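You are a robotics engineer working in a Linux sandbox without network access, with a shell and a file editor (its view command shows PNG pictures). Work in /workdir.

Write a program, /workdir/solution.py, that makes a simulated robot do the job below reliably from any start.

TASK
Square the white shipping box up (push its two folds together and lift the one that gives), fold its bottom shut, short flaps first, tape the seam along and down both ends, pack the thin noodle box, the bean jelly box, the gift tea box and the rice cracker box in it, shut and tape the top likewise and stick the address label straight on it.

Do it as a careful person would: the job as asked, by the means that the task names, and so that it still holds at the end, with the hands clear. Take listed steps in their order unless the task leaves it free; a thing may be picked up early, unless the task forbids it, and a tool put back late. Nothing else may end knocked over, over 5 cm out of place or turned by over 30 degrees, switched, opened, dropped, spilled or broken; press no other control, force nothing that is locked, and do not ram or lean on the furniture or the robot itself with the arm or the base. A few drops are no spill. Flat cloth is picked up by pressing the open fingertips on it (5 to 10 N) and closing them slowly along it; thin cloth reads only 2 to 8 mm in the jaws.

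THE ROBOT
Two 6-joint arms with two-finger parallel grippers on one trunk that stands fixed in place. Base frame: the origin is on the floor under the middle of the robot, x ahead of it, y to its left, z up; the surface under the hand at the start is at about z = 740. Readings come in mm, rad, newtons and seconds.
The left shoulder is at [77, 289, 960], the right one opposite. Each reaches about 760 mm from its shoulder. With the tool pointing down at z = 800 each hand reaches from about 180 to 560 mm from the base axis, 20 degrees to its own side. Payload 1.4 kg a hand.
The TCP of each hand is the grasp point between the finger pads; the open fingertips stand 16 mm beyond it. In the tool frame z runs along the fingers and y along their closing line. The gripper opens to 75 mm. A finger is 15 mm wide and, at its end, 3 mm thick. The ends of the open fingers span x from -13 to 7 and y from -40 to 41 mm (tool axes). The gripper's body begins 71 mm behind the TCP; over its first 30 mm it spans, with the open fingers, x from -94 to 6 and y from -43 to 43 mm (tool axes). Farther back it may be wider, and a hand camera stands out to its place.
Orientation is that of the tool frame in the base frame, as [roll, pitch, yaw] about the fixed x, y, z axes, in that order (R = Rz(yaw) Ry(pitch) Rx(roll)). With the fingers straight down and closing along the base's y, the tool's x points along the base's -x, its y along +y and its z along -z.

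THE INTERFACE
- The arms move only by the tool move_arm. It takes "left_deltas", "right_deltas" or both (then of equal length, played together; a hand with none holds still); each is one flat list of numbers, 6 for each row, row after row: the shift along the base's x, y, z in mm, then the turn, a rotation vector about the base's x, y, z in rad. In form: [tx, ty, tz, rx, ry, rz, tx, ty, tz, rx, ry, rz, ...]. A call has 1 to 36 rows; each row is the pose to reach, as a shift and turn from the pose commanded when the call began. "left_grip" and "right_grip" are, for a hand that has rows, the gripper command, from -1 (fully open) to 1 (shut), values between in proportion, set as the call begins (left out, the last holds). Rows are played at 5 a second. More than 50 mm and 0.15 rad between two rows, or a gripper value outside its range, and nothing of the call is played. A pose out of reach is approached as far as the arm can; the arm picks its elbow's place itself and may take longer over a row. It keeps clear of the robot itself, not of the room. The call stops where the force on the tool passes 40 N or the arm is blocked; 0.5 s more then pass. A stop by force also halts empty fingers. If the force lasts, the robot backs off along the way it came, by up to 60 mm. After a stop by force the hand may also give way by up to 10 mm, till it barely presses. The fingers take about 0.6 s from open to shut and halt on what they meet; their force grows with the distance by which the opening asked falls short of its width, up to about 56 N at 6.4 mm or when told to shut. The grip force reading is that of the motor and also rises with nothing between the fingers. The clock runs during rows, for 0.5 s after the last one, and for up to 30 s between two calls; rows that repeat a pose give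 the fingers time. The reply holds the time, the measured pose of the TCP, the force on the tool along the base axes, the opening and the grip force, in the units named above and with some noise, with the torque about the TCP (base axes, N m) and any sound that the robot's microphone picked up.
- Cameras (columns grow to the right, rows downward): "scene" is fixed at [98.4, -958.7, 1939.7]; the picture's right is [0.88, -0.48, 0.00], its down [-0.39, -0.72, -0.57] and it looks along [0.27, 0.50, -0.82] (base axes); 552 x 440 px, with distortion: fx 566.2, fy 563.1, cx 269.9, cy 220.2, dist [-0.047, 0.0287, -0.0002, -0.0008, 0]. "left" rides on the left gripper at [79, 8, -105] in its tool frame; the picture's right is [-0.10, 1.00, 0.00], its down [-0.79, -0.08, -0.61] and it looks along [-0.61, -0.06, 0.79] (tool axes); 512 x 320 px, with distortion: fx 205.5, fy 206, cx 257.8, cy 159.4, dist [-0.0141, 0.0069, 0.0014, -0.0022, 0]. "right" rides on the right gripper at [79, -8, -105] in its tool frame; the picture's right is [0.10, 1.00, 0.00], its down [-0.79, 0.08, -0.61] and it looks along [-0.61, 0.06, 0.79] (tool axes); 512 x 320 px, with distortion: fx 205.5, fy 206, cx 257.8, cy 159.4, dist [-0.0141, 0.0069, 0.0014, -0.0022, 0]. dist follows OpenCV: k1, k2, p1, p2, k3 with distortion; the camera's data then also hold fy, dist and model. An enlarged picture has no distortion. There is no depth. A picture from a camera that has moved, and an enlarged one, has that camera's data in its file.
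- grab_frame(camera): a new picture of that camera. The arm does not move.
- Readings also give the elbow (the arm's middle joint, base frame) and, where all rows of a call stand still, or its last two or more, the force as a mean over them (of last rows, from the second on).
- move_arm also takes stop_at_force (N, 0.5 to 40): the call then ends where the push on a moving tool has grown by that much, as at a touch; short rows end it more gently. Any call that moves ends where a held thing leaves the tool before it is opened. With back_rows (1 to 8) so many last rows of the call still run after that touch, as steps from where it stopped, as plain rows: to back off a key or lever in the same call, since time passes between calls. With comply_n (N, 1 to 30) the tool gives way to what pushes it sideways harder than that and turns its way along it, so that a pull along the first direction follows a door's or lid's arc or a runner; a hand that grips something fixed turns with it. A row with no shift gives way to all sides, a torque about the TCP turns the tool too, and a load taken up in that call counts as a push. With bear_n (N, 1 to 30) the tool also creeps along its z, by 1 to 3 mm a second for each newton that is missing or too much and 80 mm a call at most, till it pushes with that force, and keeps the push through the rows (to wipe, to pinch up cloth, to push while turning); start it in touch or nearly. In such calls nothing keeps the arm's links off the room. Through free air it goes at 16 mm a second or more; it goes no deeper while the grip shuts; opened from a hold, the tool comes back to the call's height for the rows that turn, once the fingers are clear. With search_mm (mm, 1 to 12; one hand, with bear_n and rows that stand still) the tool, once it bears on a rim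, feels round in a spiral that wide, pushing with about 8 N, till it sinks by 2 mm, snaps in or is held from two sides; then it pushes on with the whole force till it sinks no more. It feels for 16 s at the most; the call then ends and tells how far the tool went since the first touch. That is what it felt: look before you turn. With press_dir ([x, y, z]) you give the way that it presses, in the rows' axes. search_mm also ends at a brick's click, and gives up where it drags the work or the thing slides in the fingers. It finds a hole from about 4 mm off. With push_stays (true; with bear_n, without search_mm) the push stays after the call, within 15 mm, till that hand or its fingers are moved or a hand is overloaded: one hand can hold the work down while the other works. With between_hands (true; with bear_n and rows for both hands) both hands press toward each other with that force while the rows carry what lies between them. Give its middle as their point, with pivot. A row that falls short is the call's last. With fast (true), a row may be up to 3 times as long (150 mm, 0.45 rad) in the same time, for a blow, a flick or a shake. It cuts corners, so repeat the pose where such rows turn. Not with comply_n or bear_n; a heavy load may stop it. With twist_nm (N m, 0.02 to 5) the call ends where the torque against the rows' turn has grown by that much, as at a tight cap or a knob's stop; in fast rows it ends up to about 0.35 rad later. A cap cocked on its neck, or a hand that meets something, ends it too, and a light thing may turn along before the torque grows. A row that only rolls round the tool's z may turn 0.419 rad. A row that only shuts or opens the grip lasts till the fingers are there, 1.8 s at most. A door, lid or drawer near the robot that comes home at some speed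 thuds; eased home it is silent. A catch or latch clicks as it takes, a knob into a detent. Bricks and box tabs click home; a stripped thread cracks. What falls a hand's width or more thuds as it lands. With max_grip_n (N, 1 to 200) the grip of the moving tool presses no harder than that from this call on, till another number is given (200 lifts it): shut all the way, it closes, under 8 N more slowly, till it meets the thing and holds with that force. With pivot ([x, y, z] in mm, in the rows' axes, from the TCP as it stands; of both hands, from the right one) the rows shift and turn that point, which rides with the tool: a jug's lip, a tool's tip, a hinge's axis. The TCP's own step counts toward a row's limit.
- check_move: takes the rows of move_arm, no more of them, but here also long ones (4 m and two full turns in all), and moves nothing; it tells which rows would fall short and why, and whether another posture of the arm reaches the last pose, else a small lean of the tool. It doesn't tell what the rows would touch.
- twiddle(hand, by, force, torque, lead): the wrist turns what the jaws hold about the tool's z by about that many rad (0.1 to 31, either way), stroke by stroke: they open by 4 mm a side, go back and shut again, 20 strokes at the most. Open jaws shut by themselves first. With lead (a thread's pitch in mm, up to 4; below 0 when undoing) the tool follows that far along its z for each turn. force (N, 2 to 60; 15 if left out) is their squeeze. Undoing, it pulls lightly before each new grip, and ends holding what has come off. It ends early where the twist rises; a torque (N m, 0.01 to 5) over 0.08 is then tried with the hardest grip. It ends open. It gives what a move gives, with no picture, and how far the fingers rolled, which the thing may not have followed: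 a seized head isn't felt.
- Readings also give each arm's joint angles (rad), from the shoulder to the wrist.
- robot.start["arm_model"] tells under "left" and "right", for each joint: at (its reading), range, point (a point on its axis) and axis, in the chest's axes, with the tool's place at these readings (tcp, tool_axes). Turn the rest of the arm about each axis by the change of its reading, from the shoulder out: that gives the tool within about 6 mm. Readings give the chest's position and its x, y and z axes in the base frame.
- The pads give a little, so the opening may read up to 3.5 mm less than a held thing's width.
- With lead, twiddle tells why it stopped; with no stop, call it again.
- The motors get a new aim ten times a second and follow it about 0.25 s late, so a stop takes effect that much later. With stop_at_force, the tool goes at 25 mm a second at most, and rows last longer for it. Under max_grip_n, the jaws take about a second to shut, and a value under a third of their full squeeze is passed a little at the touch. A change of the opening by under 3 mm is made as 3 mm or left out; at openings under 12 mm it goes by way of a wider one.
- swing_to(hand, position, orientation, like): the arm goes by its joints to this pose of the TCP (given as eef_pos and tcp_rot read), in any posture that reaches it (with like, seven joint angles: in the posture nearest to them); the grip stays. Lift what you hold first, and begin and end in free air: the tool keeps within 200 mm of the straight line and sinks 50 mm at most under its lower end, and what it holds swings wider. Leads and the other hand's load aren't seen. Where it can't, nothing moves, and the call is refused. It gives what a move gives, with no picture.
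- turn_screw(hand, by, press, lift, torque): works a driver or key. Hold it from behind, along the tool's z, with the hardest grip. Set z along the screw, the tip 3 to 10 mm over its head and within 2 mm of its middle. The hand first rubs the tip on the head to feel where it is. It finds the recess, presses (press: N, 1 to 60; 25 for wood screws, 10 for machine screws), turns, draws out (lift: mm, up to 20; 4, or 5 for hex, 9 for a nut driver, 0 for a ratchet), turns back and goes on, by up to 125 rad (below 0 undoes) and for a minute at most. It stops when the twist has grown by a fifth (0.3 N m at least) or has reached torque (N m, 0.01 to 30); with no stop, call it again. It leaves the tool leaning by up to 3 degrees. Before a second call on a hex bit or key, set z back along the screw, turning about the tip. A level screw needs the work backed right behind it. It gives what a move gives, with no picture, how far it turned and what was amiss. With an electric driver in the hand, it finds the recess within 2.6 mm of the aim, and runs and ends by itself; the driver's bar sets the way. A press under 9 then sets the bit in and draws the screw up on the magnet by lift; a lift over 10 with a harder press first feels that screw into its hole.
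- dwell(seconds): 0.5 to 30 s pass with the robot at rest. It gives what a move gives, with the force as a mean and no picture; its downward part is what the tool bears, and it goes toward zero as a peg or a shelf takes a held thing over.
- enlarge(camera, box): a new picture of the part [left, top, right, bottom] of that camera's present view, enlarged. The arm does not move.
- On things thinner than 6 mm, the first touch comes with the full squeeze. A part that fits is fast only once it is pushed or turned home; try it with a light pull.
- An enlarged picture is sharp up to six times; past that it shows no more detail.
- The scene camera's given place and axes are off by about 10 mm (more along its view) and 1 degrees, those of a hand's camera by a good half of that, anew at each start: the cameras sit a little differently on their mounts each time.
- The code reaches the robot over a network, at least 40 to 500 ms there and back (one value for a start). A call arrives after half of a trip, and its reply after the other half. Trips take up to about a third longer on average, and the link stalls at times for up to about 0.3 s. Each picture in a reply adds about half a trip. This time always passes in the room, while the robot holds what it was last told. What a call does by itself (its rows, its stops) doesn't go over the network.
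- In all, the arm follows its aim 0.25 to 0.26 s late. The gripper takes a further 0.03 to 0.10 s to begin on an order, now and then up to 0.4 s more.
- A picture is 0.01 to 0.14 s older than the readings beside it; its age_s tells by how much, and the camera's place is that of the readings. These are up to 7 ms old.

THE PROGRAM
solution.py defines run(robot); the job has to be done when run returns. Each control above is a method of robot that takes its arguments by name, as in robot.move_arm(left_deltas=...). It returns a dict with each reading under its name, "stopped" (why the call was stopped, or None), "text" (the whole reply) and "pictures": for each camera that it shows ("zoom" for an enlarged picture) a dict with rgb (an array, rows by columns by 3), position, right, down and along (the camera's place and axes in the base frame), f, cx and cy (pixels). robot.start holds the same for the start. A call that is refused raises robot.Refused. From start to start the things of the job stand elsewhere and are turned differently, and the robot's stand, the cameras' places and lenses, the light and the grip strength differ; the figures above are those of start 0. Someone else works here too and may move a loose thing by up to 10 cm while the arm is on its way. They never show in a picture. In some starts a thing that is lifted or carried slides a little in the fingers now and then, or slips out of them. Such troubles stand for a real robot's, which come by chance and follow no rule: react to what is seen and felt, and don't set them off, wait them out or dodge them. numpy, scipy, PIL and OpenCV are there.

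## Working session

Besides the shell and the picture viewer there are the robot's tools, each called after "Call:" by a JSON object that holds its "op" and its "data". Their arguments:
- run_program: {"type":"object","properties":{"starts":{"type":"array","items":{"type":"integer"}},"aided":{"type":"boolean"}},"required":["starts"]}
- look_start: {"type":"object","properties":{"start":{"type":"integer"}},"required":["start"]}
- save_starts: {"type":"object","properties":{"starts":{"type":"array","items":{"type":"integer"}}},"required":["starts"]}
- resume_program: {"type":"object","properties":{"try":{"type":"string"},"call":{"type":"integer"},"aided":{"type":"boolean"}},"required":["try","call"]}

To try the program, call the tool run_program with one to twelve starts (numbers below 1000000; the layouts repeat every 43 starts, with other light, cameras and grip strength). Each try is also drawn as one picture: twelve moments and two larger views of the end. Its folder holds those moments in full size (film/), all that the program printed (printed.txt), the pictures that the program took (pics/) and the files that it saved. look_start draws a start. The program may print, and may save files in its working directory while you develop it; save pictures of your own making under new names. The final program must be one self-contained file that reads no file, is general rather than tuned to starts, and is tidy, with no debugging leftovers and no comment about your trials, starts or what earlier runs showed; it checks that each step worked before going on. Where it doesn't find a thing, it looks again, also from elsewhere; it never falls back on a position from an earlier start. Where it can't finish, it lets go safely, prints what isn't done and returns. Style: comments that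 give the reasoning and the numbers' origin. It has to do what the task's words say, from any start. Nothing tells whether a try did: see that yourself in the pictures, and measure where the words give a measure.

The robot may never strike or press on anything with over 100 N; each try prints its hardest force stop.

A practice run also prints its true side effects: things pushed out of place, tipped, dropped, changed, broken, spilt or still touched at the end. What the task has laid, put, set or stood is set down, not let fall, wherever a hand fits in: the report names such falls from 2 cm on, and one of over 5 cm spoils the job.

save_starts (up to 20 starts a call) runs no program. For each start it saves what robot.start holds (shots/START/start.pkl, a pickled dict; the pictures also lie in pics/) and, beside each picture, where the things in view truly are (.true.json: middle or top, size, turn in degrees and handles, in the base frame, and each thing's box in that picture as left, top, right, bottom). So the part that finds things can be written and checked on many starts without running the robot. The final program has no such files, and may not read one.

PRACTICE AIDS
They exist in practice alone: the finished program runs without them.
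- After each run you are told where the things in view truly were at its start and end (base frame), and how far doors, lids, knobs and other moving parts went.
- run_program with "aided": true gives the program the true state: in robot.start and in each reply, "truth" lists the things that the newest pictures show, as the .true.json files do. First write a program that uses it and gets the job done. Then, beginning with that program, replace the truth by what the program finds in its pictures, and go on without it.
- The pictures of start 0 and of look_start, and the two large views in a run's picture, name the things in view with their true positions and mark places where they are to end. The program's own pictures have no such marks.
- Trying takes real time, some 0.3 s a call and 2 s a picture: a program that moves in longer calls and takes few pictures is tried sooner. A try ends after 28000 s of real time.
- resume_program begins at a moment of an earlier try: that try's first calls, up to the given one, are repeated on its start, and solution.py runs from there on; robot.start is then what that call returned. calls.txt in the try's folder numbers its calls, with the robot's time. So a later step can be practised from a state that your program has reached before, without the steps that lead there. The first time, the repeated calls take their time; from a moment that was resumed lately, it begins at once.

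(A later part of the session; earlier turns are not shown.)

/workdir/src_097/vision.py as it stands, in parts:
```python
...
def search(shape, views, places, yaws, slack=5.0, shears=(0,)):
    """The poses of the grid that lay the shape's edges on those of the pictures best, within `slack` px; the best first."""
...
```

```bash
cd /workdir; cat > st_near.py <<'EOF'
import glob,re,sys
for r in sorted(glob.glob('runs/0[89]*_start*')):
    try:
        log=open(r+'/log.txt',errors='ignore').read().split('\n'); mv=open(r+'/moves.txt').read().split('\n')
    except: continue
    M={}
    for l in mv:
        if l.strip():
            try: M[int(l.split()[0])]=l
            except: pass
    br=None
    for i,l in enumerate(log):
        if '] bridge' in l: br=l
        m=re.match(r'\[(\d+) \d+s\] long flap -1',l)
        if m and i+2<len(log) and 'bent' in log[i+1]:
            c=int(m.group(1)); a=log[i+2]
            top='T' if re.search(r'frontB=(89|90|91)',a) or re.search(r'backB=(89|90|91)',a) else 'B'
            g=lambda n:(re.search(n+top+r'=(-?\d+)',a) or [0,'?'])[1]
            ds=[]
            for k in range(c+2,c+14):
                if k in M and ('bend_long_flap' in M[k] and ' l tip' in M[k] or 'press_near_flap' in M[k]):
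                    ds.append((M[k].split()[2].split(':')[0][:5],re.search(r'd=\[([^\]]*)\]',M[k]).group(1).split()))
            first=ds[0][1] if ds else None
            pr=[d[1] for d in ds if d[0]=='press']
            yaw=re.search(r'\], (-?\d+)\.0',a)
            print(r[5:],top,'L',g('left'),'R',g('right'),'yaw',yaw and yaw.group(1),'bent',log[i+1].split('bent')[1],'| 75:',first,'| press',pr[-1] if pr else None,'|',br and br.split('bridge')[1])
EOF
python3 st_near.py | sed "s/'//g" | cut -c1-190
```

```text
080_start10 B L ? R ? yaw None bent  [-1.2  1.7  0.9] | 75: [3.3, -2.4, 18.6] | press None |  4.5 [-17.    2.4 -25.4]
080_start10 B L ? R ? yaw None bent  [-0.1  1.8  2.3] | 75: [6., -1.8, 18.9] | press None |  4.5 [-15.7  -7.2 -22.6]
080_start16 B L ? R ? yaw None bent  [-2.   1.3  1. ] | 75: [2.2, -2.1, 19.2] | press None |  4.5 [-17.    0.6 -25.9]
080_start16 B L ? R ? yaw None bent  [-2.3  2.9  2.1] | 75: [4., -0.6, 17.] | press None |  4.5 [-16.1  -8.9 -23.5]
080_start18 B L ? R ? yaw None bent  [-0.7  1.9  0.8] | 75: [3.5, -2.4, 17.3] | press None |  4.5 [-17.3   1.  -25. ]
080_start18 B L ? R ? yaw None bent  [0.1 2.7 2.1] | 75: [5.2, -1.5, 16.3] | press None |  4.5 [-18.   -7.3 -23.3]
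080_start43 B L ? R ? yaw None bent  [1.1 1.7 1.2] | 75: [4.9, -2.8, 17.5] | press None |  4.5 [-17.4   3.  -24.8]
080_start43 B L ? R ? yaw None bent  [1.  2.2 1. ] | 75: [6., -2.1, 15.8] | press None |  4.5 [-15.7  -7.8 -22.5]
080_start44 B L ? R ? yaw None bent  [-1.4  2.1  1.7] | 75: [2.4, -1.6, 19.7] | press None |  4.5 [-18.6   1.3 -25.2]
080_start44 B L ? R ? yaw None bent  [-1.4  3.6  2.9] | 75: [3.2, -0.9, 18.9] | press None |  4.5 [-18.1  -8.4 -23.1]
080_start47 B L ? R ? yaw None bent  [-1.1  1.2  2.4] | 75: [3.4, -2., 21.1] | press None |  4.5 [-18.4   1.6 -25.2]
080_start50 B L ? R ? yaw None bent  [-2.5  0.1  0.3] | 75: [-0.2, -3.2, 20.9] | press None |  4.5 [-13.7   2.8 -25.8]
080_start50 B L ? R ? yaw None bent  [-3.   0.9  0.7] | 75: [3., -3., 20.5] | press None |  4.5 [-14.1  -5.3 -21.9]
080_start52 B L ? R ? yaw None bent  [-1.8 -1.3  3.4] | 75: [2., -4.4, 22.2] | press None |  4.5 [-16.4   1.2 -25.3]
080_start52 B L ? R ? yaw None bent  [-2.   1.2  1.2] | 75: [3.7, -3., 20.2] | press None |  4.5 [-15.2  -7.4 -22.6]
080_start54 B L ? R ? yaw None bent  [ 7.5 -3.2 23.4] | 75: [-0.9, -3.1, 10.] | press None |  4.5 [-18.2  -0.3 -25.4]
080_start54 B L ? R ? yaw None bent  [-1.7  1.4  2.3] | 75: [2.9, -2.5, 20.9] | press None |  4.5 [-19.6  -1.3 -26.7]
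080_start54 B L ? R ? yaw None bent  [-1.7  2.5  2.6] | 75: [3.2, -2.3, 19.5] | press None |  4.5 [-16.7  -7.3 -23.8]
080_start55 B L ? R ? yaw None bent  [ 0.   2.9 -0.8] | 75: [2.7, -2., 16.1] | press None |  4.5 [-14.6   3.5 -24.4]
080_start55 B L ? R ? yaw None bent  [0.3 2.7 1.4] | 75: [4.5, -1., 15.8] | press None |  4.5 [-14.7  -5.4 -21.9]
080_start57 B L ? R ? yaw None bent  [-1.3  2.1 -0.1] | 75: [2.6, -2., 17.9] | press None |  4.5 [-16.7   2.4 -25.8]
080_start57 B L ? R ? yaw None bent  [-1.7  2.1  0.8] | 75: [3.7, -1.1, 16.] | press None |  4.5 [-17.5  -6.  -23.5]
080_start8 B L ? R ? yaw None bent  [-4.2 -2.2  3.9] | 75: [7.1, -3.8, 33.9] | press None |  4.5 [-17.4   1.4 -25.9]
080_start8 B L ? R ? yaw None bent  [-1.7  0.4  3. ] | 75: [4.8, -2.4, 19.1] | press None |  4.5 [-15.8  -6.3 -23.3]
081_start20 B L 102 R 104 yaw -93 bent  [-0.7  2.1  0.9] | 75: [2.2, -2.8, 17.1] | press [20., 5.9, 30.1] |  4.5 [-16.4   3.6 -23.1]
081_start20 T L 104 R 95 yaw 89 bent  [-2.   2.6  2.2] | 75: [4.5, -0.7, 16.] | press [25.6, 3.7, 27.] |  4.5 [-17.1  -7.  -23.1]
081_start21 B L 92 R 106 yaw -92 bent  [-2.5  1.6  0.9] | 75: [0.8, -3.1, 16.9] | press [22.3, 3.4, 32.3] |  4.5 [-16.8   1.  -25.2]
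081_start21 T L 98 R 85 yaw 89 bent  [-1.8  1.1  3.2] | 75: [5.7, -1.5, 17.9] | press [25.7, 4.3, 30.8] |  4.5 [-17.9  -8.2 -15.7]
081_start22 B L 92 R 107 yaw -92 bent  [-0.6  0.9  2.3] | 75: [3.9, -2.1, 18.5] | press [18.5, 4.7, 30.] |  4.5 [-15.2   2.1 -26.1]
081_start22 T L 104 R 90 yaw 89 bent  [1.  0.2 1.2] | 75: [3.9, -3.9, 17.] | press [22.5, 4.8, 27.3] |  4.5 [-15.6  -7.1 -21.8]
081_start24 B L 96 R 106 yaw -92 bent  [0.5 1.2 1.1] | 75: [4.7, -2.1, 18.6] | press [18.2, 5.8, 30.7] |  4.5 [-14.5   2.9 -25.7]
081_start24 T L 104 R 87 yaw 89 bent  [0.6 0.7 1.6] | 75: [6.6, -2.6, 19.5] | press [20.2, 2.8, 28.4] |  4.5 [-15.1  -7.4 -22.5]
081_start25 B L 103 R 106 yaw -93 bent  [-0.7  2.7  0.5] | 75: [4.3, -1.1, 15.4] | press [21.9, 4.6, 30.] |  4.5 [-15.    2.5 -25.1]
081_start25 T L 104 R 90 yaw 86 bent  [0.7 1.1 3.2] | 75: [7.3, -1.6, 16.3] | press [24.1, 3.1, 26.7] |  4.5 [-15.8  -6.8 -22.2]
081_start27 B L 92 R 106 yaw -91 bent  [-2.3  0.6  0.7] | 75: [3.1, -3., 20.] | press [18.5, 5.6, 29.6] |  4.5 [-16.    2.3 -25.5]
081_start27 T L 104 R 94 yaw 91 bent  [-1.3  1.   2.4] | 75: [6.3, -2.4, 20.8] | press [23.8, 3.5, 26.9] |  4.5 [-16.   -7.2 -22.7]
081_start28 B L 96 R 105 yaw -90 bent  [-1.9  1.4  0.6] | 75: [2.6, -2.6, 16.5] | press [20.5, 4.5, 29.2] |  4.5 [-16.6   1.3 -25.3]
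081_start28 T L 104 R 87 yaw 90 bent  [-1.2  1.6  3. ] | 75: [5., -0.7, 16.9] | press [26.8, 1.6, 27.2] |  4.5 [-16.1  -7.7 -23. ]
081_start29 B L 97 R 105 yaw -92 bent  [-2.1  2.2  1.1] | 75: [1.5, -2.5, 16.3] | press [18.4, 5.5, 31.1] |  4.5 [-17.1   1.6 -25.7]
081_start29 T L 104 R 89 yaw 89 bent  [-3.9  1.9  0.9] | 75: [2.3, -1.8, 15.] | press [22.7, 4.8, 28.] |  4.5 [-16.7  -6.9 -23. ]
081_start30 B L 105 R 104 yaw -94 bent  [-2.2 -0.9  2.4] | 75: [3.7, -2.9, 20.8] | press [19.4, 5.8, 31.9] |  4.5 [-14.    4.9 -23.4]
081_start47 B L 97 R 106 yaw -92 bent  [-1.   1.1  1.9] | 75: [3.2, -1.9, 20.8] | press [18., 2.7, 30.1] |  4.5 [-17.7   2.6 -26.4]
081_start47 T L 104 R 94 yaw 90 bent  [0.9 2.1 2.5] | 75: [5.5, -2.5, 21.6] | press [21.8, -0.4, 28.4] |  4.5 [-18.1  -8.5 -23.8]
089_start109 B L 105 R 104 yaw -93 bent  [-0.9  0.7  0.2] | 75: [3.6, -1.5, 15.9] | press [20., 6.5, 27.9] |  4.5 [-13.4   4.2 -24. ]
089_start112 B L 86 R 107 yaw -89 bent  [-1.3  1.5 -0.1] | 75: [3.1, -2.6, 19.] | press [19.7, 2.8, 30.6] |  4.5 [-18.    0.3 -26.4]
089_start112 T L 104 R 85 yaw 89 bent  [-1.1  1.   2.6] | 75: [4.2, -2.8, 18.2] | press [27.5, -1.4, 29.] |  4.5 [-18.5  -9.8 -23.3]
089_start116 B L 56 R 109 yaw -95 bent  [11.4 -2.4 22.7] | 75: [0.7, -3., 8.5] | press None |  4.5 [-15.5   3.1 -25.9]
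089_start116 B L 100 R 107 yaw -91 bent  [ 1.6  2.3 -0.1] | 75: [4.4, -2.8, 19.4] | press [20.3, 6.1, 30.7] |  4.5 [-16.5  -0.3 -27.9]
089_start116 T L 104 R 95 yaw 88 bent  [0.6 1.  0.8] | 75: [6.2, -1.5, 18.3] | press [25.3, 3.2, 28.7] |  4.5 [-15.   -7.9 -23.1]
089_start45 B L 104 R 103 yaw -91 bent  [-1.6  1.5  1.3] | 75: [2.5, -2.4, 17.7] | press [20.8, 5.8, 30.6] |  4.5 [-16.5   4.7 -22.9]
089_start45 T L 104 R 94 yaw 87 bent  [-2.   2.5  0.5] | 75: [3.3, -0.8, 15.7] | press [27.6, 3.4, 28.2] |  4.5 [-17.6  -5.8 -23.4]
089_start46 B L 94 R 106 yaw -93 bent  [-0.9  2.3  0.8] | 75: [2.2, -1.8, 15.2] | press [20.6, 4., 30.5] |  4.5 [-17.1   1.2 -27.3]
089_start46 T L 104 R 94 yaw 89 bent  [-1.6  2.5  0.1] | 75: [2.3, -1.7, 14.6] | press [27.8, 2.1, 27.4] |  4.5 [-17.1  -7.6 -24.1]
089_start48 B L 104 R 102 yaw -91 bent  [2.2 1.3 0.7] | 75: [5.6, -2.8, 17.1] | press [20.7, 5.2, 30.5] |  4.5 [-15.    3.6 -21.7]
089_start48 T L 104 R 93 yaw 90 bent  [2.6 2.3 0.4] | 75: [5.8, -2.3, 18.1] | press [23., 4.8, 27.9] |  4.5 [-15.3  -7.6 -22.9]
089_start49 B L 93 R 106 yaw -90 bent  [-1.   1.2  0.6] | 75: [3.8, -2.1, 16.7] | press [20.1, 5.4, 29.1] |  4.5 [-16.6   1.6 -25.5]
089_start49 T L 104 R 93 yaw 88 bent  [0.6 1.  1.5] | 75: [5.4, -2.3, 16.8] | press [25.1, 3.7, 26.8] |  4.5 [-16.6  -6.9 -23.8]
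089_start56 B L 100 R 105 yaw -91 bent  [-0.1  0.3  2.3] | 75: [5.1, -2.2, 19.7] | press [17.6, 4.3, 28.8] |  4.5 [-16.3   0.9 -25.8]
089_start56 T L 104 R 95 yaw 90 bent  [-1.  -0.6  1.4] | 75: [4.2, -2.6, 18.5] | press [22.2, 2., 26.3] |  4.5 [-16.3  -6.7 -23.1]
089_start58 B L 82 R 108 yaw -95 bent  [ 0.4 -0.6  2.4] | 75: [3.7, -2.9, 18.5] | press [22.2, 5.6, 28.8] |  4.5 [-15.2   1.6 -26.3]
089_start58 T L 104 R 94 yaw 87 bent  [-0.8  1.5  0.6] | 75: [3.7, -2.4, 15.8] | press [28.2, 3.5, 26.6] |  4.5 [-15.3  -6.4 -23. ]
089_start62 B L 94 R 106 yaw -92 bent  [-1.6  1.6 -0.4] | 75: [1.5, -2., 18.] | press [20.9, 5.1, 30.8] |  4.5 [-16.    1.9 -25.4]
089_start62 T L 104 R 92 yaw 88 bent  [1.4 0.5 3. ] | 75: [6.7, -2.5, 18.3] | press [25.9, 3., 28.4] |  4.5 [-16.   -7.9 -22.2]
089_start70 B L 87 R 106 yaw -93 bent  [-1.   0.4  2.7] | 75: [3.4, -2.9, 21.2] | press [19.1, 4.7, 29.3] |  4.5 [-17.2   2.7 -25.6]
089_start70 T L 104 R 91 yaw 91 bent  [1.3 2.4 0.7] | 75: [4.5, -2.8, 20.1] | press [24.2, 3.2, 26.7] |  4.5 [-15.4  -7.  -23.2]
089_start95 B L 95 R 106 yaw -91 bent  [-3.   1.4  0.1] | 75: [1.2, -2.1, 19.1] | press [18.5, 4.6, 29.4] |  4.5 [-15.8   1.4 -26.2]
091_start100 B L 102 R 105 yaw -94 bent  [-0.7  2.3  0.4] | 75: [3.3, -2.6, 17.2] | press [21., 5.3, 32.1] |  4.5 [-16.6   3.6 -24.8]
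091_start100 T L 104 R 96 yaw 89 bent  [-1.1  2.9  0.9] | 75: [4.2, -0.1, 16.8] | press [24.5, 3.7, 28.2] |  4.5 [-17.5  -5.6 -23.6]
091_start102 B L 97 R 106 yaw -89 bent  [-3.9  0.5  0.4] | 75: [2.3, -3.1, 18.2] | press [19.6, 6.7, 33.5] |  4.5 [-17.3   2.7 -26.7]
091_start102 T L 104 R 92 yaw 89 bent  [-3.9  1.8  0.3] | 75: [3.6, -1.3, 16.6] | press [25.1, 2.1, 31.3] |  4.5 [-18.4  -7.1 -23.3]
091_start103 B L 83 R 108 yaw -94 bent  [-1.1 -0.2  1. ] | 75: [2.7, -3.4, 18.2] | press [23.3, 4.3, 29.9] |  4.5 [-16.1   1.4 -25.5]
091_start103 T L 104 R 93 yaw 88 bent  [-1.2  1.1  1.8] | 75: [4.5, -1.9, 16.5] | press [26.9, 4.1, 26.4] |  4.5 [-16.1  -6.4 -23.1]
091_start104 B L 106 R 104 yaw -91 bent  [-1.4  1.3  0.6] | 75: [2.5, -1.8, 17.3] | press [22., 4.6, 31.5] |  4.5 [-16.1   3.  -25. ]
091_start86 B L 96 R 104 yaw -93 bent  [-3.2  1.3 -0. ] | 75: [3.4, -1.7, 16.2] | press [20.3, 4.4, 29.] |  4.5 [-17.8   2.2 -23.8]
091_start86 T L 104 R 95 yaw 88 bent  [-0.6  1.2  2.9] | 75: [5.1, -2.5, 16.5] | press [23.6, 2.5, 26.3] |  4.5 [-17.   -5.8 -23.1]
091_start87 B L 84 R 106 yaw -93 bent  [-3.1  0.2  0.4] | 75: [1.6, -3.6, 18.1] | press [22.6, 2.9, 31.8] |  4.5 [-18.8   1.3 -26.2]
091_start87 T L 104 R 93 yaw 89 bent  [-2.   2.9  0.7] | 75: [3.3, -1.7, 16.5] | press [28., 2.4, 28.1] |  4.5 [-17.4  -6.7 -23.6]
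091_start90 B L 99 R 105 yaw -92 bent  [-1.8  1.2  0.9] | 75: [2.8, -2.9, 19.4] | press [17.8, 2.1, 30.8] |  4.5 [-18.2   2.8 -26. ]
091_start93 B L 55 R 110 yaw -96 bent  [ 7.5 -3.8 24. ] | 75: [2.5, -4.4, 10.8] | press None |  4.5 [-13.8   2.3 -26. ]
091_start93 B L 105 R 105 yaw -93 bent  [-0.3  1.4  0.9] | 75: [3.1, -2.8, 19.9] | press [19., 4.5, 29.1] |  4.5 [-15.3   1.1 -24.2]
091_start93 T L 104 R 92 yaw 88 bent  [-0.2  2.4  1.9] | 75: [5.1, -1., 21.] | press [20.3, 4.8, 26.8] |  4.5 [-14.8  -7.4 -22. ]
091_start94 B L 55 R 109 yaw -93 bent  [10.  -3.3 23.5] | 75: [-1.1, -4.2, 8.6] | press None |  4.5 [-18.5   2.  -26.6]
091_start94 B L 105 R 104 yaw -90 bent  [-2.3  0.4  3.1] | 75: [3.1, -2.2, 19.7] | press [19.6, 5., 28.9] |  4.5 [-19.    1.7 -24.3]
091_start94 T L 104 R 96 yaw 90 bent  [-2.7  1.7  1. ] | 75: [1.9, -2.1, 18.3] | press [26.1, 2.1, 26.4] |  4.5 [-17.2  -8.2 -23.4]
091_start96 B L 96 R 104 yaw -92 bent  [-0.9  2.5  1.7] | 75: [2.4, -3.2, 17.7] | press [20.1, 4.4, 29.1] |  4.5 [-17.    2.  -24.5]
091_start97 B L 92 R 106 yaw -91 bent  [-4.3  0.9  1. ] | 75: [2.6, -3.1, 21.1] | press [18.6, 3.6, 28.7] |  4.5 [-17.1   1.6 -26.8]
091_start97 T L 104 R 90 yaw 89 bent  [-2.   0.7  0.6] | 75: [3.5, -3.2, 19.3] | press [24., 2.9, 26.6] |  4.5 [-16.8  -6.9 -23.2]
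091_start98 B L 105 R 103 yaw -91 bent  [-0.9  1.   0.8] | 75: [3.5, -2.4, 17.2] | press [20.3, 6.3, 29.] |  4.5 [-14.8   5.5 -22.8]
091_start98 T L 104 R 91 yaw 88 bent  [0.4 2.1 0. ] | 75: [4.4, -1.8, 15.6] | press [24., 4.6, 26.8] |  4.5 [-15.1  -6.2 -21.9]
092_start96 T L 104 R 102 yaw 90 bent  [-3.   0.8  1.2] | 75: [4.1, -2.2, 18.] | press [23.5, 4.1, 26.4] |  4.5 [-16.1  -3.2 -24. ]
096_start90 T L 104 R 93 yaw 90 bent  [-2.4  0.2  2.9] | 75: [6.4, -1., 18.5] | press [22.9, -0.5, 27.5] |  4.5 [-18.6  -7.4 -22.9]
097_start106 B L 100 R 105 yaw -91 bent  [-2.1  2.2 -2.1] | 75: [1.8, -2.4, 16.7] | press [19.8, 4.9, 29.2] |  4.5 [-16.7   1.6 -26. ]
097_start106 T L 98 R 88 yaw 88 bent  [-0.6  2.4  1.6] | 75: [4.5, -1.4, 17.1] | press [24.6, 3.4, 27.1] |  4.5 [-15.7  -5.9 -15.5]
097_start107 B L 95 R 105 yaw -93 bent  [-1.4  1.9  0.2] | 75: [2.8, -2.3, 17.4] | press [23.6, 4.3, 32.7] |  4.5 [-17.9   1.8 -25.9]
097_start107 T L 98 R 79 yaw 90 bent  [-2.3 -1.5  6.5] | 75: [9.2, -4., 18.8] | press [26.3, 3.2, 29.2] |  4.5 [-16.3  -8.2 -15.7]
097_start108 B L 96 R 106 yaw -94 bent  [-1.3  1.7  1. ] | 75: [3., -2.2, 18.2] | press [20.7, 4.9, 30.9] |  4.5 [-15.9   1.8 -24.2]
097_start108 T L 104 R 88 yaw 88 bent  [-0.3  1.5  1.9] | 75: [4.9, -1.8, 18.1] | press [25.3, 1.8, 27.6] |  4.5 [-15.6  -8.2 -21.8]
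097_start110 B L 105 R 104 yaw -92 bent  [-0.5  0.6  1.1] | 75: [2.8, -3.6, 19.8] | press [15.2, 6.2, 29.2] |  4.5 [-15.2   4.7 -21.7]
097_start110 T L 104 R 96 yaw 90 bent  [-0.6  1.2  0.5] | 75: [4.3, -2.2, 19.1] | press [18.6, 3.9, 27.] |  4.5 [-15.3  -5.4 -22.1]
097_start111 B L 104 R 104 yaw -94 bent  [-0.1  1.8 -1.6] | 75: [2.9, -1.4, 13.1] | press [20.5, 3.2, 30.1] |  4.5 [-14.1   4.4 -22.2]
097_start111 T L 104 R 97 yaw 86 bent  [0.9 1.4 0.5] | 75: [5.4, -1.5, 12.8] | press [24.7, 5.3, 27.3] |  4.5 [-14.9  -4.9 -22.4]
097_start114 B L 80 R 109 yaw -92 bent  [-2.8 -0.8  4.1] | 75: [6.9, -1.8, 32.2] | press [0.3, 0.4, 2.5] |  4.5 [-17.4   1.3 -26.8]
097_start115 B L 94 R 105 yaw -91 bent  [-0.6  2.   2.5] | 75: [3., -2., 16.5] | press [18.3, 5.5, 30.2] |  4.5 [-16.1   0.5 -24.9]
097_start115 T L 104 R 85 yaw 87 bent  [-0.1  2.7  0.4] | 75: [4.3, -1.5, 14.4] | press [26.2, 1.1, 28.3] |  4.5 [-16.5  -8.8 -22.8]
097_start134 B L 93 R 105 yaw -90 bent  [-2.5  1.7 -0.2] | 75: [3.5, -2.7, 17.5] | press [19., 6.6, 30.7] |  4.5 [-15.    0.4 -24.7]
097_start134 T L 104 R 94 yaw 89 bent  [-2.2  2.  -0.3] | 75: [2.6, -0.9, 16.3] | press [24.7, 4.6, 28.1] |  4.5 [-16.1  -7.7 -22.8]
097_start147 B L 88 R 105 yaw -91 bent  [-1.8  2.2  0.4] | 75: [2.1, -2.2, 17.4] | press [22.1, 4.3, 30.7] |  4.5 [-17.4   0.9 -24.7]
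097_start147 T L 104 R 85 yaw 89 bent  [-0.2  0.3  1.8] | 75: [4.5, -3.5, 17.4] | press [26.6, 0.6, 28.2] |  4.5 [-17.3  -9.2 -22.5]
097_start152 B L 104 R 105 yaw -93 bent  [-0.1  2.8 -0.1] | 75: [2.4, -1.9, 16.5] | press [18.5, 6.7, 27.8] |  4.5 [-14.1   5.1 -25.3]
097_start152 T L 104 R 96 yaw 87 bent  [-1.9  0.5  0.3] | 75: [3.1, -1.4, 15.4] | press [22.9, 3.7, 24.9] |  4.5 [-14.8  -7.8 -22.8]
097_start155 B L 54 R 108 yaw -92 bent  [ 9.6 -3.3 23.8] | 75: [0.9, -3.4, 7.9] | press None |  4.5 [-17.6   0.3 -26.3]
097_start155 B L 96 R 107 yaw -89 bent  [-1.9  0.8 -0.3] | 75: [3.1, -3.4, 16.4] | press [20.8, 3.3, 31.2] |  4.5 [-19.2  -1.6 -27.1]
097_start155 T L 104 R 86 yaw 91 bent  [-1.   1.8  1.1] | 75: [4.2, -2.3, 16.2] | press [26.8, 1.1, 29.1] |  4.5 [-16.6  -7.5 -23. ]
097_start159 B L 87 R 106 yaw -94 bent  [-0.7 -0.8  2. ] | 75: [1.9, -2.8, 19.] | press [22.8, 3.5, 31.1] |  4.5 [-14.1   1.6 -23.9]
097_start159 B L 90 R ? yaw 89 bent  [-1.3  3.1 -0.1] | 75: [3.3, -1.9, 17.4] | press [27.3, 3.2, 28.5] |  4.5 [-14.9  -7.8 -22.8]
```

```bash
cd /workdir; grep -n "upright\|aims" src/*.py dev2.py dry2.py | grep -v "def upright"; sed -n 395,458p src/steps3.py; cat dev2.py; cat ed.py
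```

```text
src/steps1.py:61:        """The hand's pose with the roller at this point and the gun upright, its top leaning away from `backward`."""
src/steps2.py:5:    """Poses of the hands at the flaps of the upright carton; the top of `box` is where the flaps lie when shut."""
src/steps2.py:23:        return (*by_tip(tip - 37.5 * out, self.upright(np.interp(angle, [0, 90], [20, 10]))), -push * normal)
src/steps2.py:27:        return (*by_tip(self.box.at(along, -14, up - 3.5), self.upright(10 + max(0, up) / 8)), -push * Z)
src/steps2.py:61:            return box.at(LONG / 2, 0, off - 22), turn(Z, -shear) @ Flaps(box).upright(lean)
src/steps2.py:104:        # still hold both flaps if they are 10 mm off the middle; each further try aims a little differently.
src/steps2.py:105:        middle = (-9 if self.goods else 0) + next(self.aims)
src/steps2.py:119:        at, side = Flaps(self.box), self.upright[0]
src/steps2.py:132:            self.upright.pop(0)
src/steps2.py:148:        self.aims = cycle((0, 5, -5))
src/steps2.py:149:        self.upright = [-1, 1]                                          # the long flaps that are still to be bent
src/steps2.py:158:            if -1 in self.upright:
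src/steps2.py:160:            while self.upright and self.bend_long_flap():
src/steps2.py:163:            if not self.upright:
src/vision.py:303:    """One of the goods, upright or on its side, lying `floor` mm over the table."""
dev2.py:15:            s.__dict__.update(aside=np.zeros(3),attempts=dict.fromkeys(GOODS,0),unsure=set(),aims=cycle((0,5,-5)),box=None,slant=None,label_laid=False,held={},lost=None,strayed=set(),stacks={1:7.,-1:7.}); s.__dict__.update(pickle.load(open(state,'rb'))); s.robot=robot; s.stacks={{1:'far',-1:'near'}.get(k,k):v for k,v in s.stacks.items()}
        guess = part_of(self.box.pose, (0, BESIDE), self.box.size).pose
        label = Block(self.find('the label on the carton', lambda views: around(BAND, views, guess, 0.5), self.look()).pose, self.box.size)
        self.note('band', label.pose, self.box.pose, (label.c - self.box.c) @ self.box.v, truth=True)  #dev
        self.swing(right=self.on_label(label, 50, 60)[:2])
        for grip, places in ((-0.55, range(48, -49, -24)), (0.5, range(-48, 49, 24))):
            self.move(right=self.on_label(label, places[0], 15), grip={'right': grip}, hold=2)
            self.move(right=[self.on_label(label, along, *w) for along in places for w in ((10,), (0,), (0, 6), (0, 6), (0,), (10,))], speed=60)
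        self.move(right=self.on_label(label, 48, 80))
        self.note('band', truth=True)  #dev
        self.rest()
        if abs(label.yaw - self.box.yaw) > 8:
            print('The label is not quite straight.')

    def return_gun(self):
        """Lays the gun where it was, or as near to that as the arm reaches."""
        inward = unit(self.arm['right'].base[:2] - self.home[:2])
        self.shift_gun([self.home + [*(nearer * inward), -turned] for nearer, turned in ((0, 0), (10, 8), (20, 12), (28, 18))])

    def steps(self):
        """Each step starts from what it sees, so that it can be taken up again after trouble."""
        return [('finding the things', self.survey),
                ('making room', self.make_room),
                ('squaring the box', self.square),
                ('standing it up', self.stand_up),
                ('setting it straight', lambda: self.square_up(STANDING)),
                ('folding the bottom shut', lambda: self.fold_flaps(BOTTOM_UP)),
                ('taping the bottom', lambda: self.tape(BOTTOM_UP)),
                ('turning the box over', self.turn_over),
                ('packing', self.pack),
                ('setting it straight again', lambda: self.square_up(OPEN)),
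                ('folding the top shut', lambda: self.fold_flaps(SHUT)),
                ('taping the top', lambda: self.tape(SHUT)),
                ('laying the label on', self.lay_label),
                ('smoothing it down', self.smooth_label),
                ('putting the tape gun back', self.return_gun)]

    def attempt(self, name, step):
        """Tries a step up to four times. Returns whether it is done; either way the hands end empty and clear."""
        for tries_left in (3, 2, 1, 0):
            try:
                step()
                return True
            except Trouble as trouble:
                print(f'Trouble with {name}: {trouble}')
                self.failed(trouble)  #dev
            if not tries_left:
                self.slant = None                                       # the label is let go, too
            for _ in range(3):
                try:
                    self.recover()
                    break
                except Trouble as trouble:
                    print(f'Trouble with letting go: {trouble}')
                    self.failed(trouble)  #dev
        return False


def run(robot):
    job = Job(robot)
    steps = job.steps()
    while steps and job.attempt(*steps[0]):
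        steps.pop(0)
    if steps:
        print('Not done: ' + ', '.join(name for name, _ in steps) + '.')
"""development wrapper for the src modules"""
import sys; sys.path.insert(0,'/workdir/src')
from steps3 import *
import glob, pickle, os, time, traceback
np.set_printoptions(precision=1,suppress=True,linewidth=220)
_log=[None]
def log(*a):
    if _log[0] is None: _log[0]=open('log.txt','a')
    print(*a,file=_log[0],flush=True)
def dev(Base):
  class Dev(Base):
    def __init__(s,robot,state=None):
        if state is None: s.calls=0; s.truth={}; Base.__init__(s,robot); s.see(robot.start); s.scene=robot.start['pictures']['scene']
        else:
            s.__dict__.update(aside=np.zeros(3),attempts=dict.fromkeys(GOODS,0),unsure=set(),aims=cycle((0,5,-5)),box=None,slant=None,label_laid=False,held={},lost=None,strayed=set(),stacks={1:7.,-1:7.}); s.__dict__.update(pickle.load(open(state,'rb'))); s.robot=robot; s.stacks={{1:'far',-1:'near'}.get(k,k):v for k,v in s.stacks.items()}
        s.shots=0
    def see(s,r):
        s.fresh=set()
        for t in r.get('truth') or []: k=t['name'].replace('white shipping ',''); s.truth[k]=t; s.fresh.add(k)
    def call(s,name,**a):
        r=Base.call(s,name,**a); s.calls+=1; s.see(r)
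        for l in r['text'].split('\n'):
            if l.startswith('heard') or 'out of reach' in l: log('   ~',l,'call',s.calls)
        if name=='move_arm':
            with open('moves.txt','a') as f:
                w=[x for x in traceback.extract_stack() if '/src/steps' in x.filename or 'survey' in x.filename][-1:]
                print(s.calls,s.now['clock'],*[f'{x.name}:{x.lineno}' for x in w],*[f"{h[0]} tip={s.tip(h)} d={s.read_pose(h)[0]-s.told[h][0]-a[h+'_deltas'][-6:-3]} F={s.force(h)} g={s.gap(h)}" for h in HANDS if h+'_deltas' in a],r['stopped'] or '',file=f)
        if name in ('grab_frame','enlarge'):
            pic=dict(r['pictures']['zoom' if name=='enlarge' else a['camera']]); pic['cam']=a['camera']
            pic['tag']='>'.join(f.name for f in traceback.extract_stack()[:-1] if '/src/' in f.filename and f.name not in ('look','<listcomp>'))[-40:]
            pic['state']={k:v for k,v in s.now.items() if k not in ('pictures','arm_model')}; pic['truth']=dict(s.truth); pic['fresh']=s.fresh; pic['error']={h:s.arm[h].error for h in HANDS}; pic['load']={h:s.arm[h].load for h in HANDS}; pic['call']=s.calls
            pickle.dump(pic,open(f'shot{s.shots:03d}.pkl','wb')); s.shots+=1
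        return r
    trace=()
    def move(s,*a,**k):
        Base.move(s,*a,**k)
        w=traceback.extract_stack()[-2]
        if w.name in s.trace: s.note(f'{w.name}:{w.lineno}',*[f"{h[0]} {s.tip(h)} e={s.pose(h)[0]-s.goal(h)[0]}" for h in HANDS if h in k],truth=True)
    def failed(s,e):
        log('FAILED',repr(e)[:260],' '.join(f'{f.name}:{f.lineno}' for f in traceback.extract_tb(e.__traceback__) if '/src/' in f.filename))
        s.note('end',truth=True); s.shot(); s.fails=getattr(s,'fails',0)+1
        if s.fails>s.patience: raise SystemError('enough')
    patience=6
    def save(s,name):
        pickle.dump({k:v for k,v in s.__dict__.items() if k!='robot'},open(name+'.ck','wb')); log('## checkpoint',name,'call',s.calls,'t',s.now['clock'])
    def note(s,*a,truth=False,look=False,zoom=None):
        log(f"[{s.calls} {s.now['clock']:.0f}s]",*[round(x,2) if isinstance(x,float) else x for x in a])
        if look: s.look(look)
        if truth:
            s.zoom(zoom if zoom is not None else vec(*getattr(s,'station',(400,-250))[:2],820),520); s.angles(); s.tell(a[0])
    def tell(s,tag):
        T=s.truth; g=lambda k:(np.int32(T[k].get('centre',T[k].get('top'))).tolist(),int(T[k]['yaw']),T[k].get('tilt')) if k in s.fresh else None
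        if 'gun' in tag:
            log('      true gun',g('blue tape gun'),'expected',s.pose('right')[0]+s.pose('right')[1]@TAPING.in_tool(29*Z) if s.arm['right'].load[0] else '','gap',s.gap('right'))
        if tag=='packed': log('      true',[g(k) for k in GOODS])
        if tag in('band','label off'): log('      true label',g('address label'))
        if tag in('box','flat','pinch','top'):
            P=lambda k:vec(*T[k]['centre']); F=s.fresh
            if {'box left wall','box right wall'}<=F: log('      true box',(P('box left wall')+P('box right wall'))/2,round(heading(P('box right wall')-P('box left wall')),1))
    def rep(s,tag='',hs=HANDS):
        for h in ([hs] if isinstance(hs,str) else hs):
            p,R=s.pose(h); g,G=s.goal(h)
            log(f"{tag} t={s.now['clock']} {h[0]} tip={s.tip(h)} e={p-g} er={np.degrees(logm(R@G.T))} F={s.force(h)} g={s.gap(h)}")
    def shot(s,cam='scene'): s.call('grab_frame',camera=cam)
    def zoom(s,p,size=300):
        c=s.scene; d=np.array(p)-c['position']; z=d@c['along']; u=c['cx']+c['f']*(d@c['right'])/z; v=c['cy']+c['f']*(d@c['down'])/z; k=size/2*c['f']/z
        s.call('enlarge',camera='scene',box=[int(x) for x in (max(0,u-k*1.25),max(0,v-k),min(552,u+k*1.25),min(440,v+k))])
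    def angles(s,tag=''):
        log('   ang',tag,' '.join(f"{k.replace('box ','').replace(' flap','').replace(' bottom','B').replace(' top','T').replace(' wall','W')}={t['now']:.0f}" for k,t in sorted(s.truth.items()) if 'now' in t and k in s.fresh),
            *[(k,t.get('centre',t.get('top')),t['yaw'],t.get('tilt')) for k,t in s.truth.items() if k in s.fresh and k=='box'])
  return Dev
def auto(robot,last=99,trace=(),first=None):
    """goes on from whichever checkpoint s<k> has the present clock"""
    if robot.start['clock']<1: return go(robot,None,0,last,trace)
    for f in sorted(glob.glob('/workdir/runs/*/s[0-9]*.ck'),reverse=True):
        n=pickle.load(open(f,'rb'))['now']
        if abs(n['clock']-robot.start['clock'])<3 and all(np.abs(np.subtract(n[h+'_joint angles'],robot.start[h+'_joint angles'])).max()<0.006 for h in HANDS) and abs(n['chest position'][0]-robot.start['chest position'][0])<0.5:
            log('from',f); return go(robot,f[len('/workdir/runs/'):-3],first if first is not None else int(os.path.basename(f)[1:-3])+1,last,trace)
    log('no checkpoint')
def go(robot,ck=None,first=0,last=99,trace=(),b=None):
    """runs the steps first..last; ck = checkpoint file of an earlier try"""
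    b=b or dev(Job)(robot,ck and f'/workdir/runs/{ck}.ck'); b.trace=trace
    for k,(name,step) in enumerate(b.steps()):
        if first<=k<=last:
            log('==',k,name)
            try: ok=b.attempt(name,step)
            except Exception as e: log('CRASH',repr(e)[:200],' '.join(f'{f.name}:{f.lineno}' for f in traceback.extract_tb(e.__traceback__) if '/src/' in f.filename)); ok=False
            if not ok: log('GAVE UP'); return b
            b.save(f's{k}')
    log('DONE'); return b
def resumed(robot,run):
    """the checkpoint of that run whose clock is the present one"""
    for f in glob.glob(f'/workdir/runs/{run}/*.ck'):
        if abs(pickle.load(open(f,'rb'))['now']['clock']-robot.start['clock'])<3: return f[len('/workdir/runs/'):-3]
def sub(f,a,b):
    f='/workdir/'+(f if '.' in f else f'src/{f}.py'); s=open(f).read(); assert a in s,(f,a); open(f,'w').write(s.replace(a,b))
def cut(f,a,b,new):
    f='/workdir/'+(f if '.' in f else f'src/{f}.py'); s=open(f).read(); i=s.index(a); j=s.index(b,i) if b else len(s); open(f,'w').write(s[:i]+new+s[j:])
```

```bash
cd /workdir; cat src/core.py
```

```text
import re
from itertools import cycle, product

import cv2
import numpy as np
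from scipy.ndimage import gaussian_filter, map_coordinates
from scipy.optimize import least_squares
from scipy.spatial.transform import Rotation

HANDS = ('left', 'right')
X, Y, Z = np.eye(3)
TABLE = 740.0
TIP = 16.0                      # the fingertips stand this far beyond the TCP


class Trouble(Exception):
    """A step did not work and cannot be mended."""


def vec(*a):
    return np.array(a, float)


def unit(v):
    v = np.asarray(v, float)
    return v / np.linalg.norm(v)


def cross(a, b):
    return np.array([a[1] * b[2] - a[2] * b[1], a[2] * b[0] - a[0] * b[2], a[0] * b[1] - a[1] * b[0]])


def sind(a):
    return np.sin(np.radians(a))


def cosd(a):
    return np.cos(np.radians(a))


def wrap(a, period=360.0):
    return (a + period / 2) % period - period / 2


def heading(v):
    return float(np.degrees(np.arctan2(v[1], v[0])))


def rot(axis, angle):
    """Rotation matrix about a unit axis, angle in rad."""
    x, y, z = axis
    c, s = np.cos(angle), np.sin(angle)
    k = 1 - c
    return np.array([[c + x * x * k, x * y * k - z * s, x * z * k + y * s],
                     [y * x * k + z * s, c + y * y * k, y * z * k - x * s],
                     [z * x * k - y * s, z * y * k + x * s, c + z * z * k]])


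def turn(axis, degrees):
    return rot(axis, np.radians(degrees))


def expm(v):
    n = np.linalg.norm(v)
    return np.eye(3) if n < 1e-12 else rot(np.asarray(v) / n, n)


def logm(R):
    v = vec(R[2, 1] - R[1, 2], R[0, 2] - R[2, 0], R[1, 0] - R[0, 1]) / 2
    s, c = np.linalg.norm(v), (np.trace(R) - 1) / 2
    if c < -0.9:
        return Rotation.from_matrix(R).as_rotvec()
    return v if s < 1e-9 else v * np.arctan2(s, c) / s


def tool(z, x=None, y=None):
    """Tool orientation with the fingers along z and its x (or y) as near to the given one as can be."""
    z = unit(z)
    x = cross(y, z) if x is None else np.asarray(x, float)
    x = unit(x - z * (x @ z))
    return np.c_[x, cross(z, x), z]


def by_tip(p, R):
    """TCP pose that puts the fingertips at p."""
    return np.asarray(p, float) - TIP * R[:, 2], R


def between(a, b, s):
    return a[0] + (b[0] - a[0]) * s, expm(s * logm(b[1] @ a[1].T)) @ a[1]


def beads(a, b, radius, step=12):
    """Balls (x, y, z, radius) in a row from a to b."""
    n = max(1, int(np.linalg.norm(np.subtract(b, a)) / step))
    return [(*p, radius) for p in np.linspace(a, b, n + 1)]


# ---------------------------------------------------------------- the arms

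# The hand as balls in tool axes, measured in pictures of it: one finger with its pad at y = 0, and the rest.
FINGER = np.array([ball for z, back, thick in ((14, -5, 3), (5, -13, 6), (-8, -22, 11), (-22, -33, 15), (-36, -50, 20),
                                               (-50, -93, 25), (-62, -93, 25))
                   for y in {1.5, thick - 1.5} for ball in beads((back, y, z), (4, y, z), 1.5)])
PALM = np.array([ball for y in (-33, -11, 11, 33) for ball in beads((-88, y, -76), (-2, y, -76), 9)])
MOTOR = np.array(beads((-44, 0, -105), (-44, 0, -172), 29))
STALK = np.array(beads((-10, 0, -120), (75, 0, -120), 5) + [(84, 0, -120, 17)])
WRIST = vec(-44, 0, -166)                               # where the last two joints' axes meet


def hand_parts(pose, gap):
    finger = FINGER + [0, gap / 2, 0, 0]
    return [np.c_[pose[0] + part[:, :3] @ pose[1].T, part[:, 3]] for part in (finger, finger * [1, -1, 1, 1], PALM, MOTOR, STALK)]


class Arm:
    """Kinematics of one arm: as the motors read it, and as it truly stands."""
    JOINTS = [0, 1, 3, 4, 5, 6]                         # the third reading is a fixed dummy
    MASS = (1.24, 0.85, 0.46, 0.35, 0.7)                # kg, upper arm to gripper: rough, they only scale the sag
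    SAG = np.radians([0, 0.045, 0.03, 0.42, 0.7, 0])    # rad per N m of gravity, measured with the hand cameras

    STIFF = vec(80, 80, 80, 12, 12, 12)                 # N m per rad by which a joint lags its command

    def __init__(self, model, chest):
        self.at = np.array(model['at'])[self.JOINTS]
        self.range = np.array(model['range'])[self.JOINTS]
        self.range[2, 0] = 0.36                         # the elbow, 1 mm short of the full stretch
        self.point = np.array(model['point'])[self.JOINTS] + chest
        self.axis = np.array([unit(a) for a in np.array(model['axis'])[self.JOINTS]])
        self.tcp = np.array(model['tcp']) + chest
        self.axes = Rotation.from_matrix(np.array(model['tool_axes']).T).as_matrix()
        self.base = self.point[0]
        # Joint zeros (6, rad), tilt (2, rad) and shift (3, mm) of the foot, shift (3, mm) and turn (3, rad) of the camera.
        self.error = np.zeros(17)
        self.load = (0.0, np.zeros(3))                  # weight (N) and centre (tool axes) of what the hand holds
        self.works_at = TIP * Z                         # the point (tool axes) with which the hand pushes

    def chain(self, q):
        """TCP, tool axes, and each joint's point and axis for these joint angles."""
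        R, t, points, axes = np.eye(3), np.zeros(3), [], []
        for p, a, d in zip(self.point, self.axis, q - self.at):
            points.append(R @ p + t)
            axes.append(R @ a)
            step = rot(a, d)
            t = t + R @ (p - step @ p)
            R = R @ step
        return R @ self.tcp + t, R @ self.axes, np.array(points), np.array(axes)

    def sag(self, q):
        p, R, points, axes = self.chain(q)
        centres = np.vstack([(points[1:5] + points[2:6]) / 2, p + R @ vec(-40, 0, -100)])
        out = np.zeros(6)
        for i in range(1, 5):
            moment = (centres[i - 1:] - points[i]).T @ self.MASS[i - 1:]
            moment += (p + R @ self.load[1] - points[i]) * self.load[0] / 9.81
            out[i] = self.SAG[i] * (axes[i] @ cross(moment, -Z)) * 9.81e-3
        return out

    def command(self, q, push):
        """The pose to command so that the soft joints stand at q while they bear the load and push with this force."""
        p, R, points, axes = self.chain(q)
        torque = (np.cross(axes, p + R @ self.works_at - points) @ push
                  + np.cross(axes, p + R @ self.load[1] - points) @ Z * self.load[0]) / 1000
        return self.chain(np.clip(q + torque / self.STIFF, self.range[:, 0] + 0.004, self.range[:, 1] - 0.004))[:2]

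    def foot(self, error):
        R = expm(vec(error[6], error[7], 0))
        return self.base - R @ self.base + error[8:11], R

    def true_pose(self, q, error=None, sag=None):
        error = self.error if error is None else error
        p, R = self.chain(q + error[:6] + (self.sag(q) if sag is None else sag))[:2]
        t, F = self.foot(error)
        return F @ p + t, F @ R

    def parts(self, q, gap):
        """The hand's parts, the wrist, the forearm and the upper arm as they truly stand, each as balls."""
        p, R, points, axes = self.chain(q + self.error[:6] + self.sag(q))
        wrist = p + R @ WRIST
        out = axes[4] * np.sign(axes[4] @ (points[4] - wrist))
        links = [beads(wrist + 25 * out, wrist + 52 * out, 32) + beads(wrist + 45 * out, points[3], 35),
                 beads(points[3], points[2], 38, 25), beads(points[2], points[1], 42, 25)]
        t, F = self.foot(self.error)
        return [np.c_[part[:, :3] @ F.T + t, part[:, 3]] for part in hand_parts((p, R), gap) + [np.array(k) for k in links]]

    def off_plate(self, q, gap):
        """How far the hand and the forearm stay from the plate that carries the arms."""
        x, y, z, radius = np.vstack(self.parts(q, gap)[:7]).T
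        return (np.maximum.reduce([x - 170, np.abs(y) - 440, z - 890]) - radius).min()

    def solve(self, pose, q, steps=40):
        """Joint angles for a pose as the motors would read it, and by how much they miss it (mm)."""
        q = np.array(q, float)
        for _ in range(steps):
            p, R, points, axes = self.chain(q)
            miss = np.r_[pose[0] - p, 200 * logm(pose[1] @ R.T)]        # a rad counts as 200 mm, the hand's length
            if miss @ miss < 0.01:
                break
            J = np.vstack([np.cross(axes, p - points).T, 200 * axes.T])
            step = np.linalg.solve(J.T @ J + 30 * np.eye(6), J.T @ miss)
            if q[2] + step[2] < self.range[2, 0]:                       # stretched out: the other joints do their best
                J[:, 2] = 0
                step = np.linalg.solve(J.T @ J + 30 * np.eye(6), J.T @ miss)
                step[2] = self.range[2, 0] - q[2]
            step *= min(1.0, 0.5 / np.abs(step).max())
            new = np.clip(q + step, self.range[:, 0] - 0.3, self.range[:, 1] + 0.3)
            if np.abs(new - q).max() < 1e-4:
                break
            q = new
        return q, float(np.linalg.norm(miss))

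    def readings_for(self, pose, q):
        """Joint readings at which the tool truly has this pose, and the room left (rad; below 0: out of reach)."""
        t, F = self.foot(self.error)
        true, miss = self.solve((F.T @ (pose[0] - t), F.T @ pose[1]), q + self.error[:6])
        q = true - self.error[:6] - self.sag(true)
        room = min((q - self.range[:, 0]).min(), (self.range[:, 1] - q).min())
        return q, room if miss < 1 else min(room, -miss / 200)

    def posture(self, pose):
        """As readings_for, starting from an elbow-up posture that faces the pose."""
        wrist = pose[0] + pose[1] @ WRIST
        swing = np.radians(heading(wrist - self.base)) * self.axis[0, 2]
        return self.readings_for(pose, vec(swing, 0.5, 1.3, 0.7, 1.57, 0))


class Robot:
    """Moves the hands in true coordinates, and keeps track of what they were told."""

    def __init__(self, robot):
        self.robot = robot
        self.now = dict(robot.start)
        self.arm = {h: Arm(robot.start['arm_model'][h], np.array(robot.start['chest position'])) for h in HANDS}
        self.aim = {h: self.joints(h) for h in HANDS}            # commanded joint angles
        self.told = {h: self.read_pose(h) for h in HANDS}        # commanded pose, in the motors' terms
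        self.push = {h: np.zeros(3) for h in HANDS}              # commanded push
        self.unsure = set()                                      # the hands whose commanded pose is known only roughly

    def call(self, name, **args):
        try:
            reply = getattr(self.robot, name)(**args)
        except self.robot.Refused as refusal:
            raise Trouble(str(refusal)) from None
        self.now.update(reply)
        return reply

    def joints(self, h):
        return np.array(self.now[h + '_joint angles'])[Arm.JOINTS]

    def read_pose(self, h):
        return np.array(self.now[h + '_eef_pos']), Rotation.from_euler('xyz', self.now[h + '_tcp_rot']).as_matrix()

    def pose(self, h):
        """Where the TCP truly is."""
        return self.arm[h].true_pose(self.joints(h))

    def goal(self, h):
        """Where the TCP would truly be if it followed its command."""
        return self.arm[h].true_pose(self.aim[h])

    def tip(self, h):
        p, R = self.pose(h)
        return p + TIP * R[:, 2]

    def gap(self, h):
        return self.now[h + '_finger_gap']

    def force(self, h):
        return np.array(self.now[h + '_ft_force'])

    def play(self, tracks, grip=None, **options):
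        """Plays rows of (joint readings, push)."""
        rows = [{h: self.told[h] for h in tracks}]
        for k in range(max(len(t) for t in tracks.values())):
            step = {h: (rows[-1][h], self.arm[h].command(*t[min(k, len(t) - 1)])) for h, t in tracks.items()}
            parts = 1 + int(max(max(np.linalg.norm(a[0] - b[0]) / 48, np.linalg.norm(logm(a[1] @ b[1].T)) / 0.145)
                                for a, b in step.values()))         # a row may be 50 mm and 0.15 rad long
            rows += [{h: between(a, b, (i + 1) / parts) for h, (a, b) in step.items()} for i in range(parts)]
        options.update({h + '_grip': float(value) for h, value in (grip or {}).items()})
        rows, near_misses = rows[1:], 0
        while rows:
            deltas = {h + '_deltas': [float(x) for row in rows[:36] for x in np.r_[row[h][0] - p, logm(row[h][1] @ R.T)]]
                      for h in tracks for p, R in [self.told[h]]}
            reply = self.call('move_arm', **deltas, **options)
            short = re.search(r'out of reach.*?row (\d+).*?short by ([\d.]+) mm and ([\d.]+) rad', reply['text'])
            played = int(short[1]) if short else len(rows[:36])
            self.told.update(rows[played - 1])
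            rows = rows[played:]
            if reply['stopped']:                                    # makes the measured pose the commanded one, for both hands
                self.told = {h: self.read_pose(h) for h in HANDS}
                self.break_off(HANDS, reply['stopped'])
            if short:                                               # ends the call; a near miss does no harm
                self.unsure.update(tracks)
                near_misses += 1
                if float(short[2]) > 8 or float(short[3]) > 0.08 or near_misses > 4:
                    self.break_off(tracks, short[0])
        for h, t in tracks.items():
            self.aim[h], self.push[h] = t[-1]

    def break_off(self, hands, why):
        for h in hands:
            self.aim[h], self.push[h] = self.joints(h), np.zeros(3)
        self.unsure.update(hands)
        raise Trouble(why)

    def make_sure(self, h):
        """In free air: rows count from the commanded pose, so after a broken-off call this sets it outright."""
        if h in self.unsure:
            p, R = self.told[h]
            self.call('swing_to', hand=h, position=p.tolist(), orientation=Rotation.from_matrix(R).as_euler('xyz').tolist(),
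                      like=np.insert(self.aim[h], 2, 0).tolist())
            self.unsure.remove(h)

    def reach(self, h, pose, q=None):
        """Joint readings for a pose, near q if given. A joint may fall 0.06 rad short of what is asked."""
        q, room = self.arm[h].posture(pose) if q is None else self.arm[h].readings_for(pose, q)
        if room < -0.06:
            self.note('cannot reach', room, np.round(q, 2).tolist())  #dev
            raise Trouble(f'the {h} hand cannot reach {np.round(pose[0])}')
        return np.clip(q, self.arm[h].range[:, 0] + 0.004, self.arm[h].range[:, 1] - 0.004)

    def room(self, h, poses, gap=0.0):
        """The least room (rad) that the joints have along these poses; 50 mm to the robot's plate count as a rad."""
        arm, q, least = self.arm[h], None, 1.0
        for pose in poses:
            q, room = arm.posture(pose) if q is None else arm.readings_for(pose, q)
            least = min(least, room, arm.off_plate(q, gap) / 50)
            if least < -0.3:
                break
        return least

    def choose(self, h, way, options, enough=0.15):
        """The first of the options for which the poses way(*option) are well in reach, else the one nearest to it."""
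        best = None
        for option in options:
            room = self.room(h, way(*option))
            if room >= enough:
                return option
            if best is None or room > best[0]:
                best = room, option
        return best[1]

    def move(self, left=None, right=None, speed=150, spin=0.6, hold=0, grip=None, **options):
        """Straight lines through poses (place, axes and, if given, a push in N), both hands in step.

        speed is in mm/s and spin in rad/s; a push changes by 12 N a second at most."""
        ways = {h: w if isinstance(w, list) else [w] for h, w in zip(HANDS, (left, right)) if w is not None}
        legs = max(len(w) for w in ways.values())
        for h, w in ways.items():
            w = [(*pose, np.zeros(3))[:3] for pose in w]
            ways[h] = [(*self.goal(h), self.push[h])] + w + [w[-1]] * (legs - len(w))
        tracks = {h: [(self.aim[h], self.push[h])] for h in ways}
        for k in range(legs):
            time = max(max(np.linalg.norm(w[k + 1][0] - w[k][0]) / speed + np.linalg.norm(w[k + 1][2] - w[k][2]) / 12,
                           np.linalg.norm(logm(w[k + 1][1] @ w[k][1].T)) / spin) for w in ways.values())
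            n = max(1, int(np.ceil(time * 5 - 0.05)))               # five rows a second
            for h, w in ways.items():
                for s in np.arange(1, n + 1) / n:
                    q = self.reach(h, between(w[k], w[k + 1], s), tracks[h][-1][0])
                    tracks[h].append((q, w[k][2] + (w[k + 1][2] - w[k][2]) * s))
        self.play({h: t[1:] + t[-1:] * hold for h, t in tracks.items()}, grip, **options)

    def swing(self, left=None, right=None, speed=220, spin=0.7, hold=0, grip=None):
        """Goes to a pose, or to joint angles, by the joints, which gets round the wrist's limits."""
        tracks = {}
        for h, pose in zip(HANDS, (left, right)):
            if pose is None:
                continue
            arm, start, n = self.arm[h], self.aim[h], 4
            end = self.reach(h, pose) if isinstance(pose, tuple) else pose
            while True:
                rows = [arm.chain(start + (end - start) * i / n)[:2] for i in range(n + 1)]
                load = 5 * max(max(np.linalg.norm(a[0] - b[0]) / speed, np.linalg.norm(logm(a[1] @ b[1].T)) / spin)
                               for a, b in zip(rows, rows[1:]))
                if load <= 1:
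                    break
                n = int(n * load) + 1
            tracks[h] = [(start + (end - start) * min(1, (i + 1) / n), np.zeros(3)) for i in range(n + hold)]
        self.play(tracks, grip)

    def settle(self, left=None, right=None, within=1.2, tries=3):
        """In free air: makes up for the joints' friction, which leaves the tool some mm short of its command."""
        want = {h: self.reach(h, p, self.aim[h]) for h, p in zip(HANDS, (left, right)) if p is not None}
        for _ in range(tries):
            miss = {h: np.linalg.norm(self.arm[h].true_pose(q)[0] - self.pose(h)[0]) for h, q in want.items()}
            if max(miss.values()) > 22:                             # far more than friction and a load explain
                raise Trouble('something is in the way of a hand')
            tracks = {h: [(self.aim[h] + np.clip(q - self.joints(h), -0.03, 0.03), np.zeros(3))] for h, q in want.items() if miss[h] > within}
            if not tracks:
                break
            self.play(tracks)

    def grip(self, h, value, rows=4, **options):
        self.play({h: [(self.aim[h], self.push[h])] * rows}, {h: value}, **options)
```

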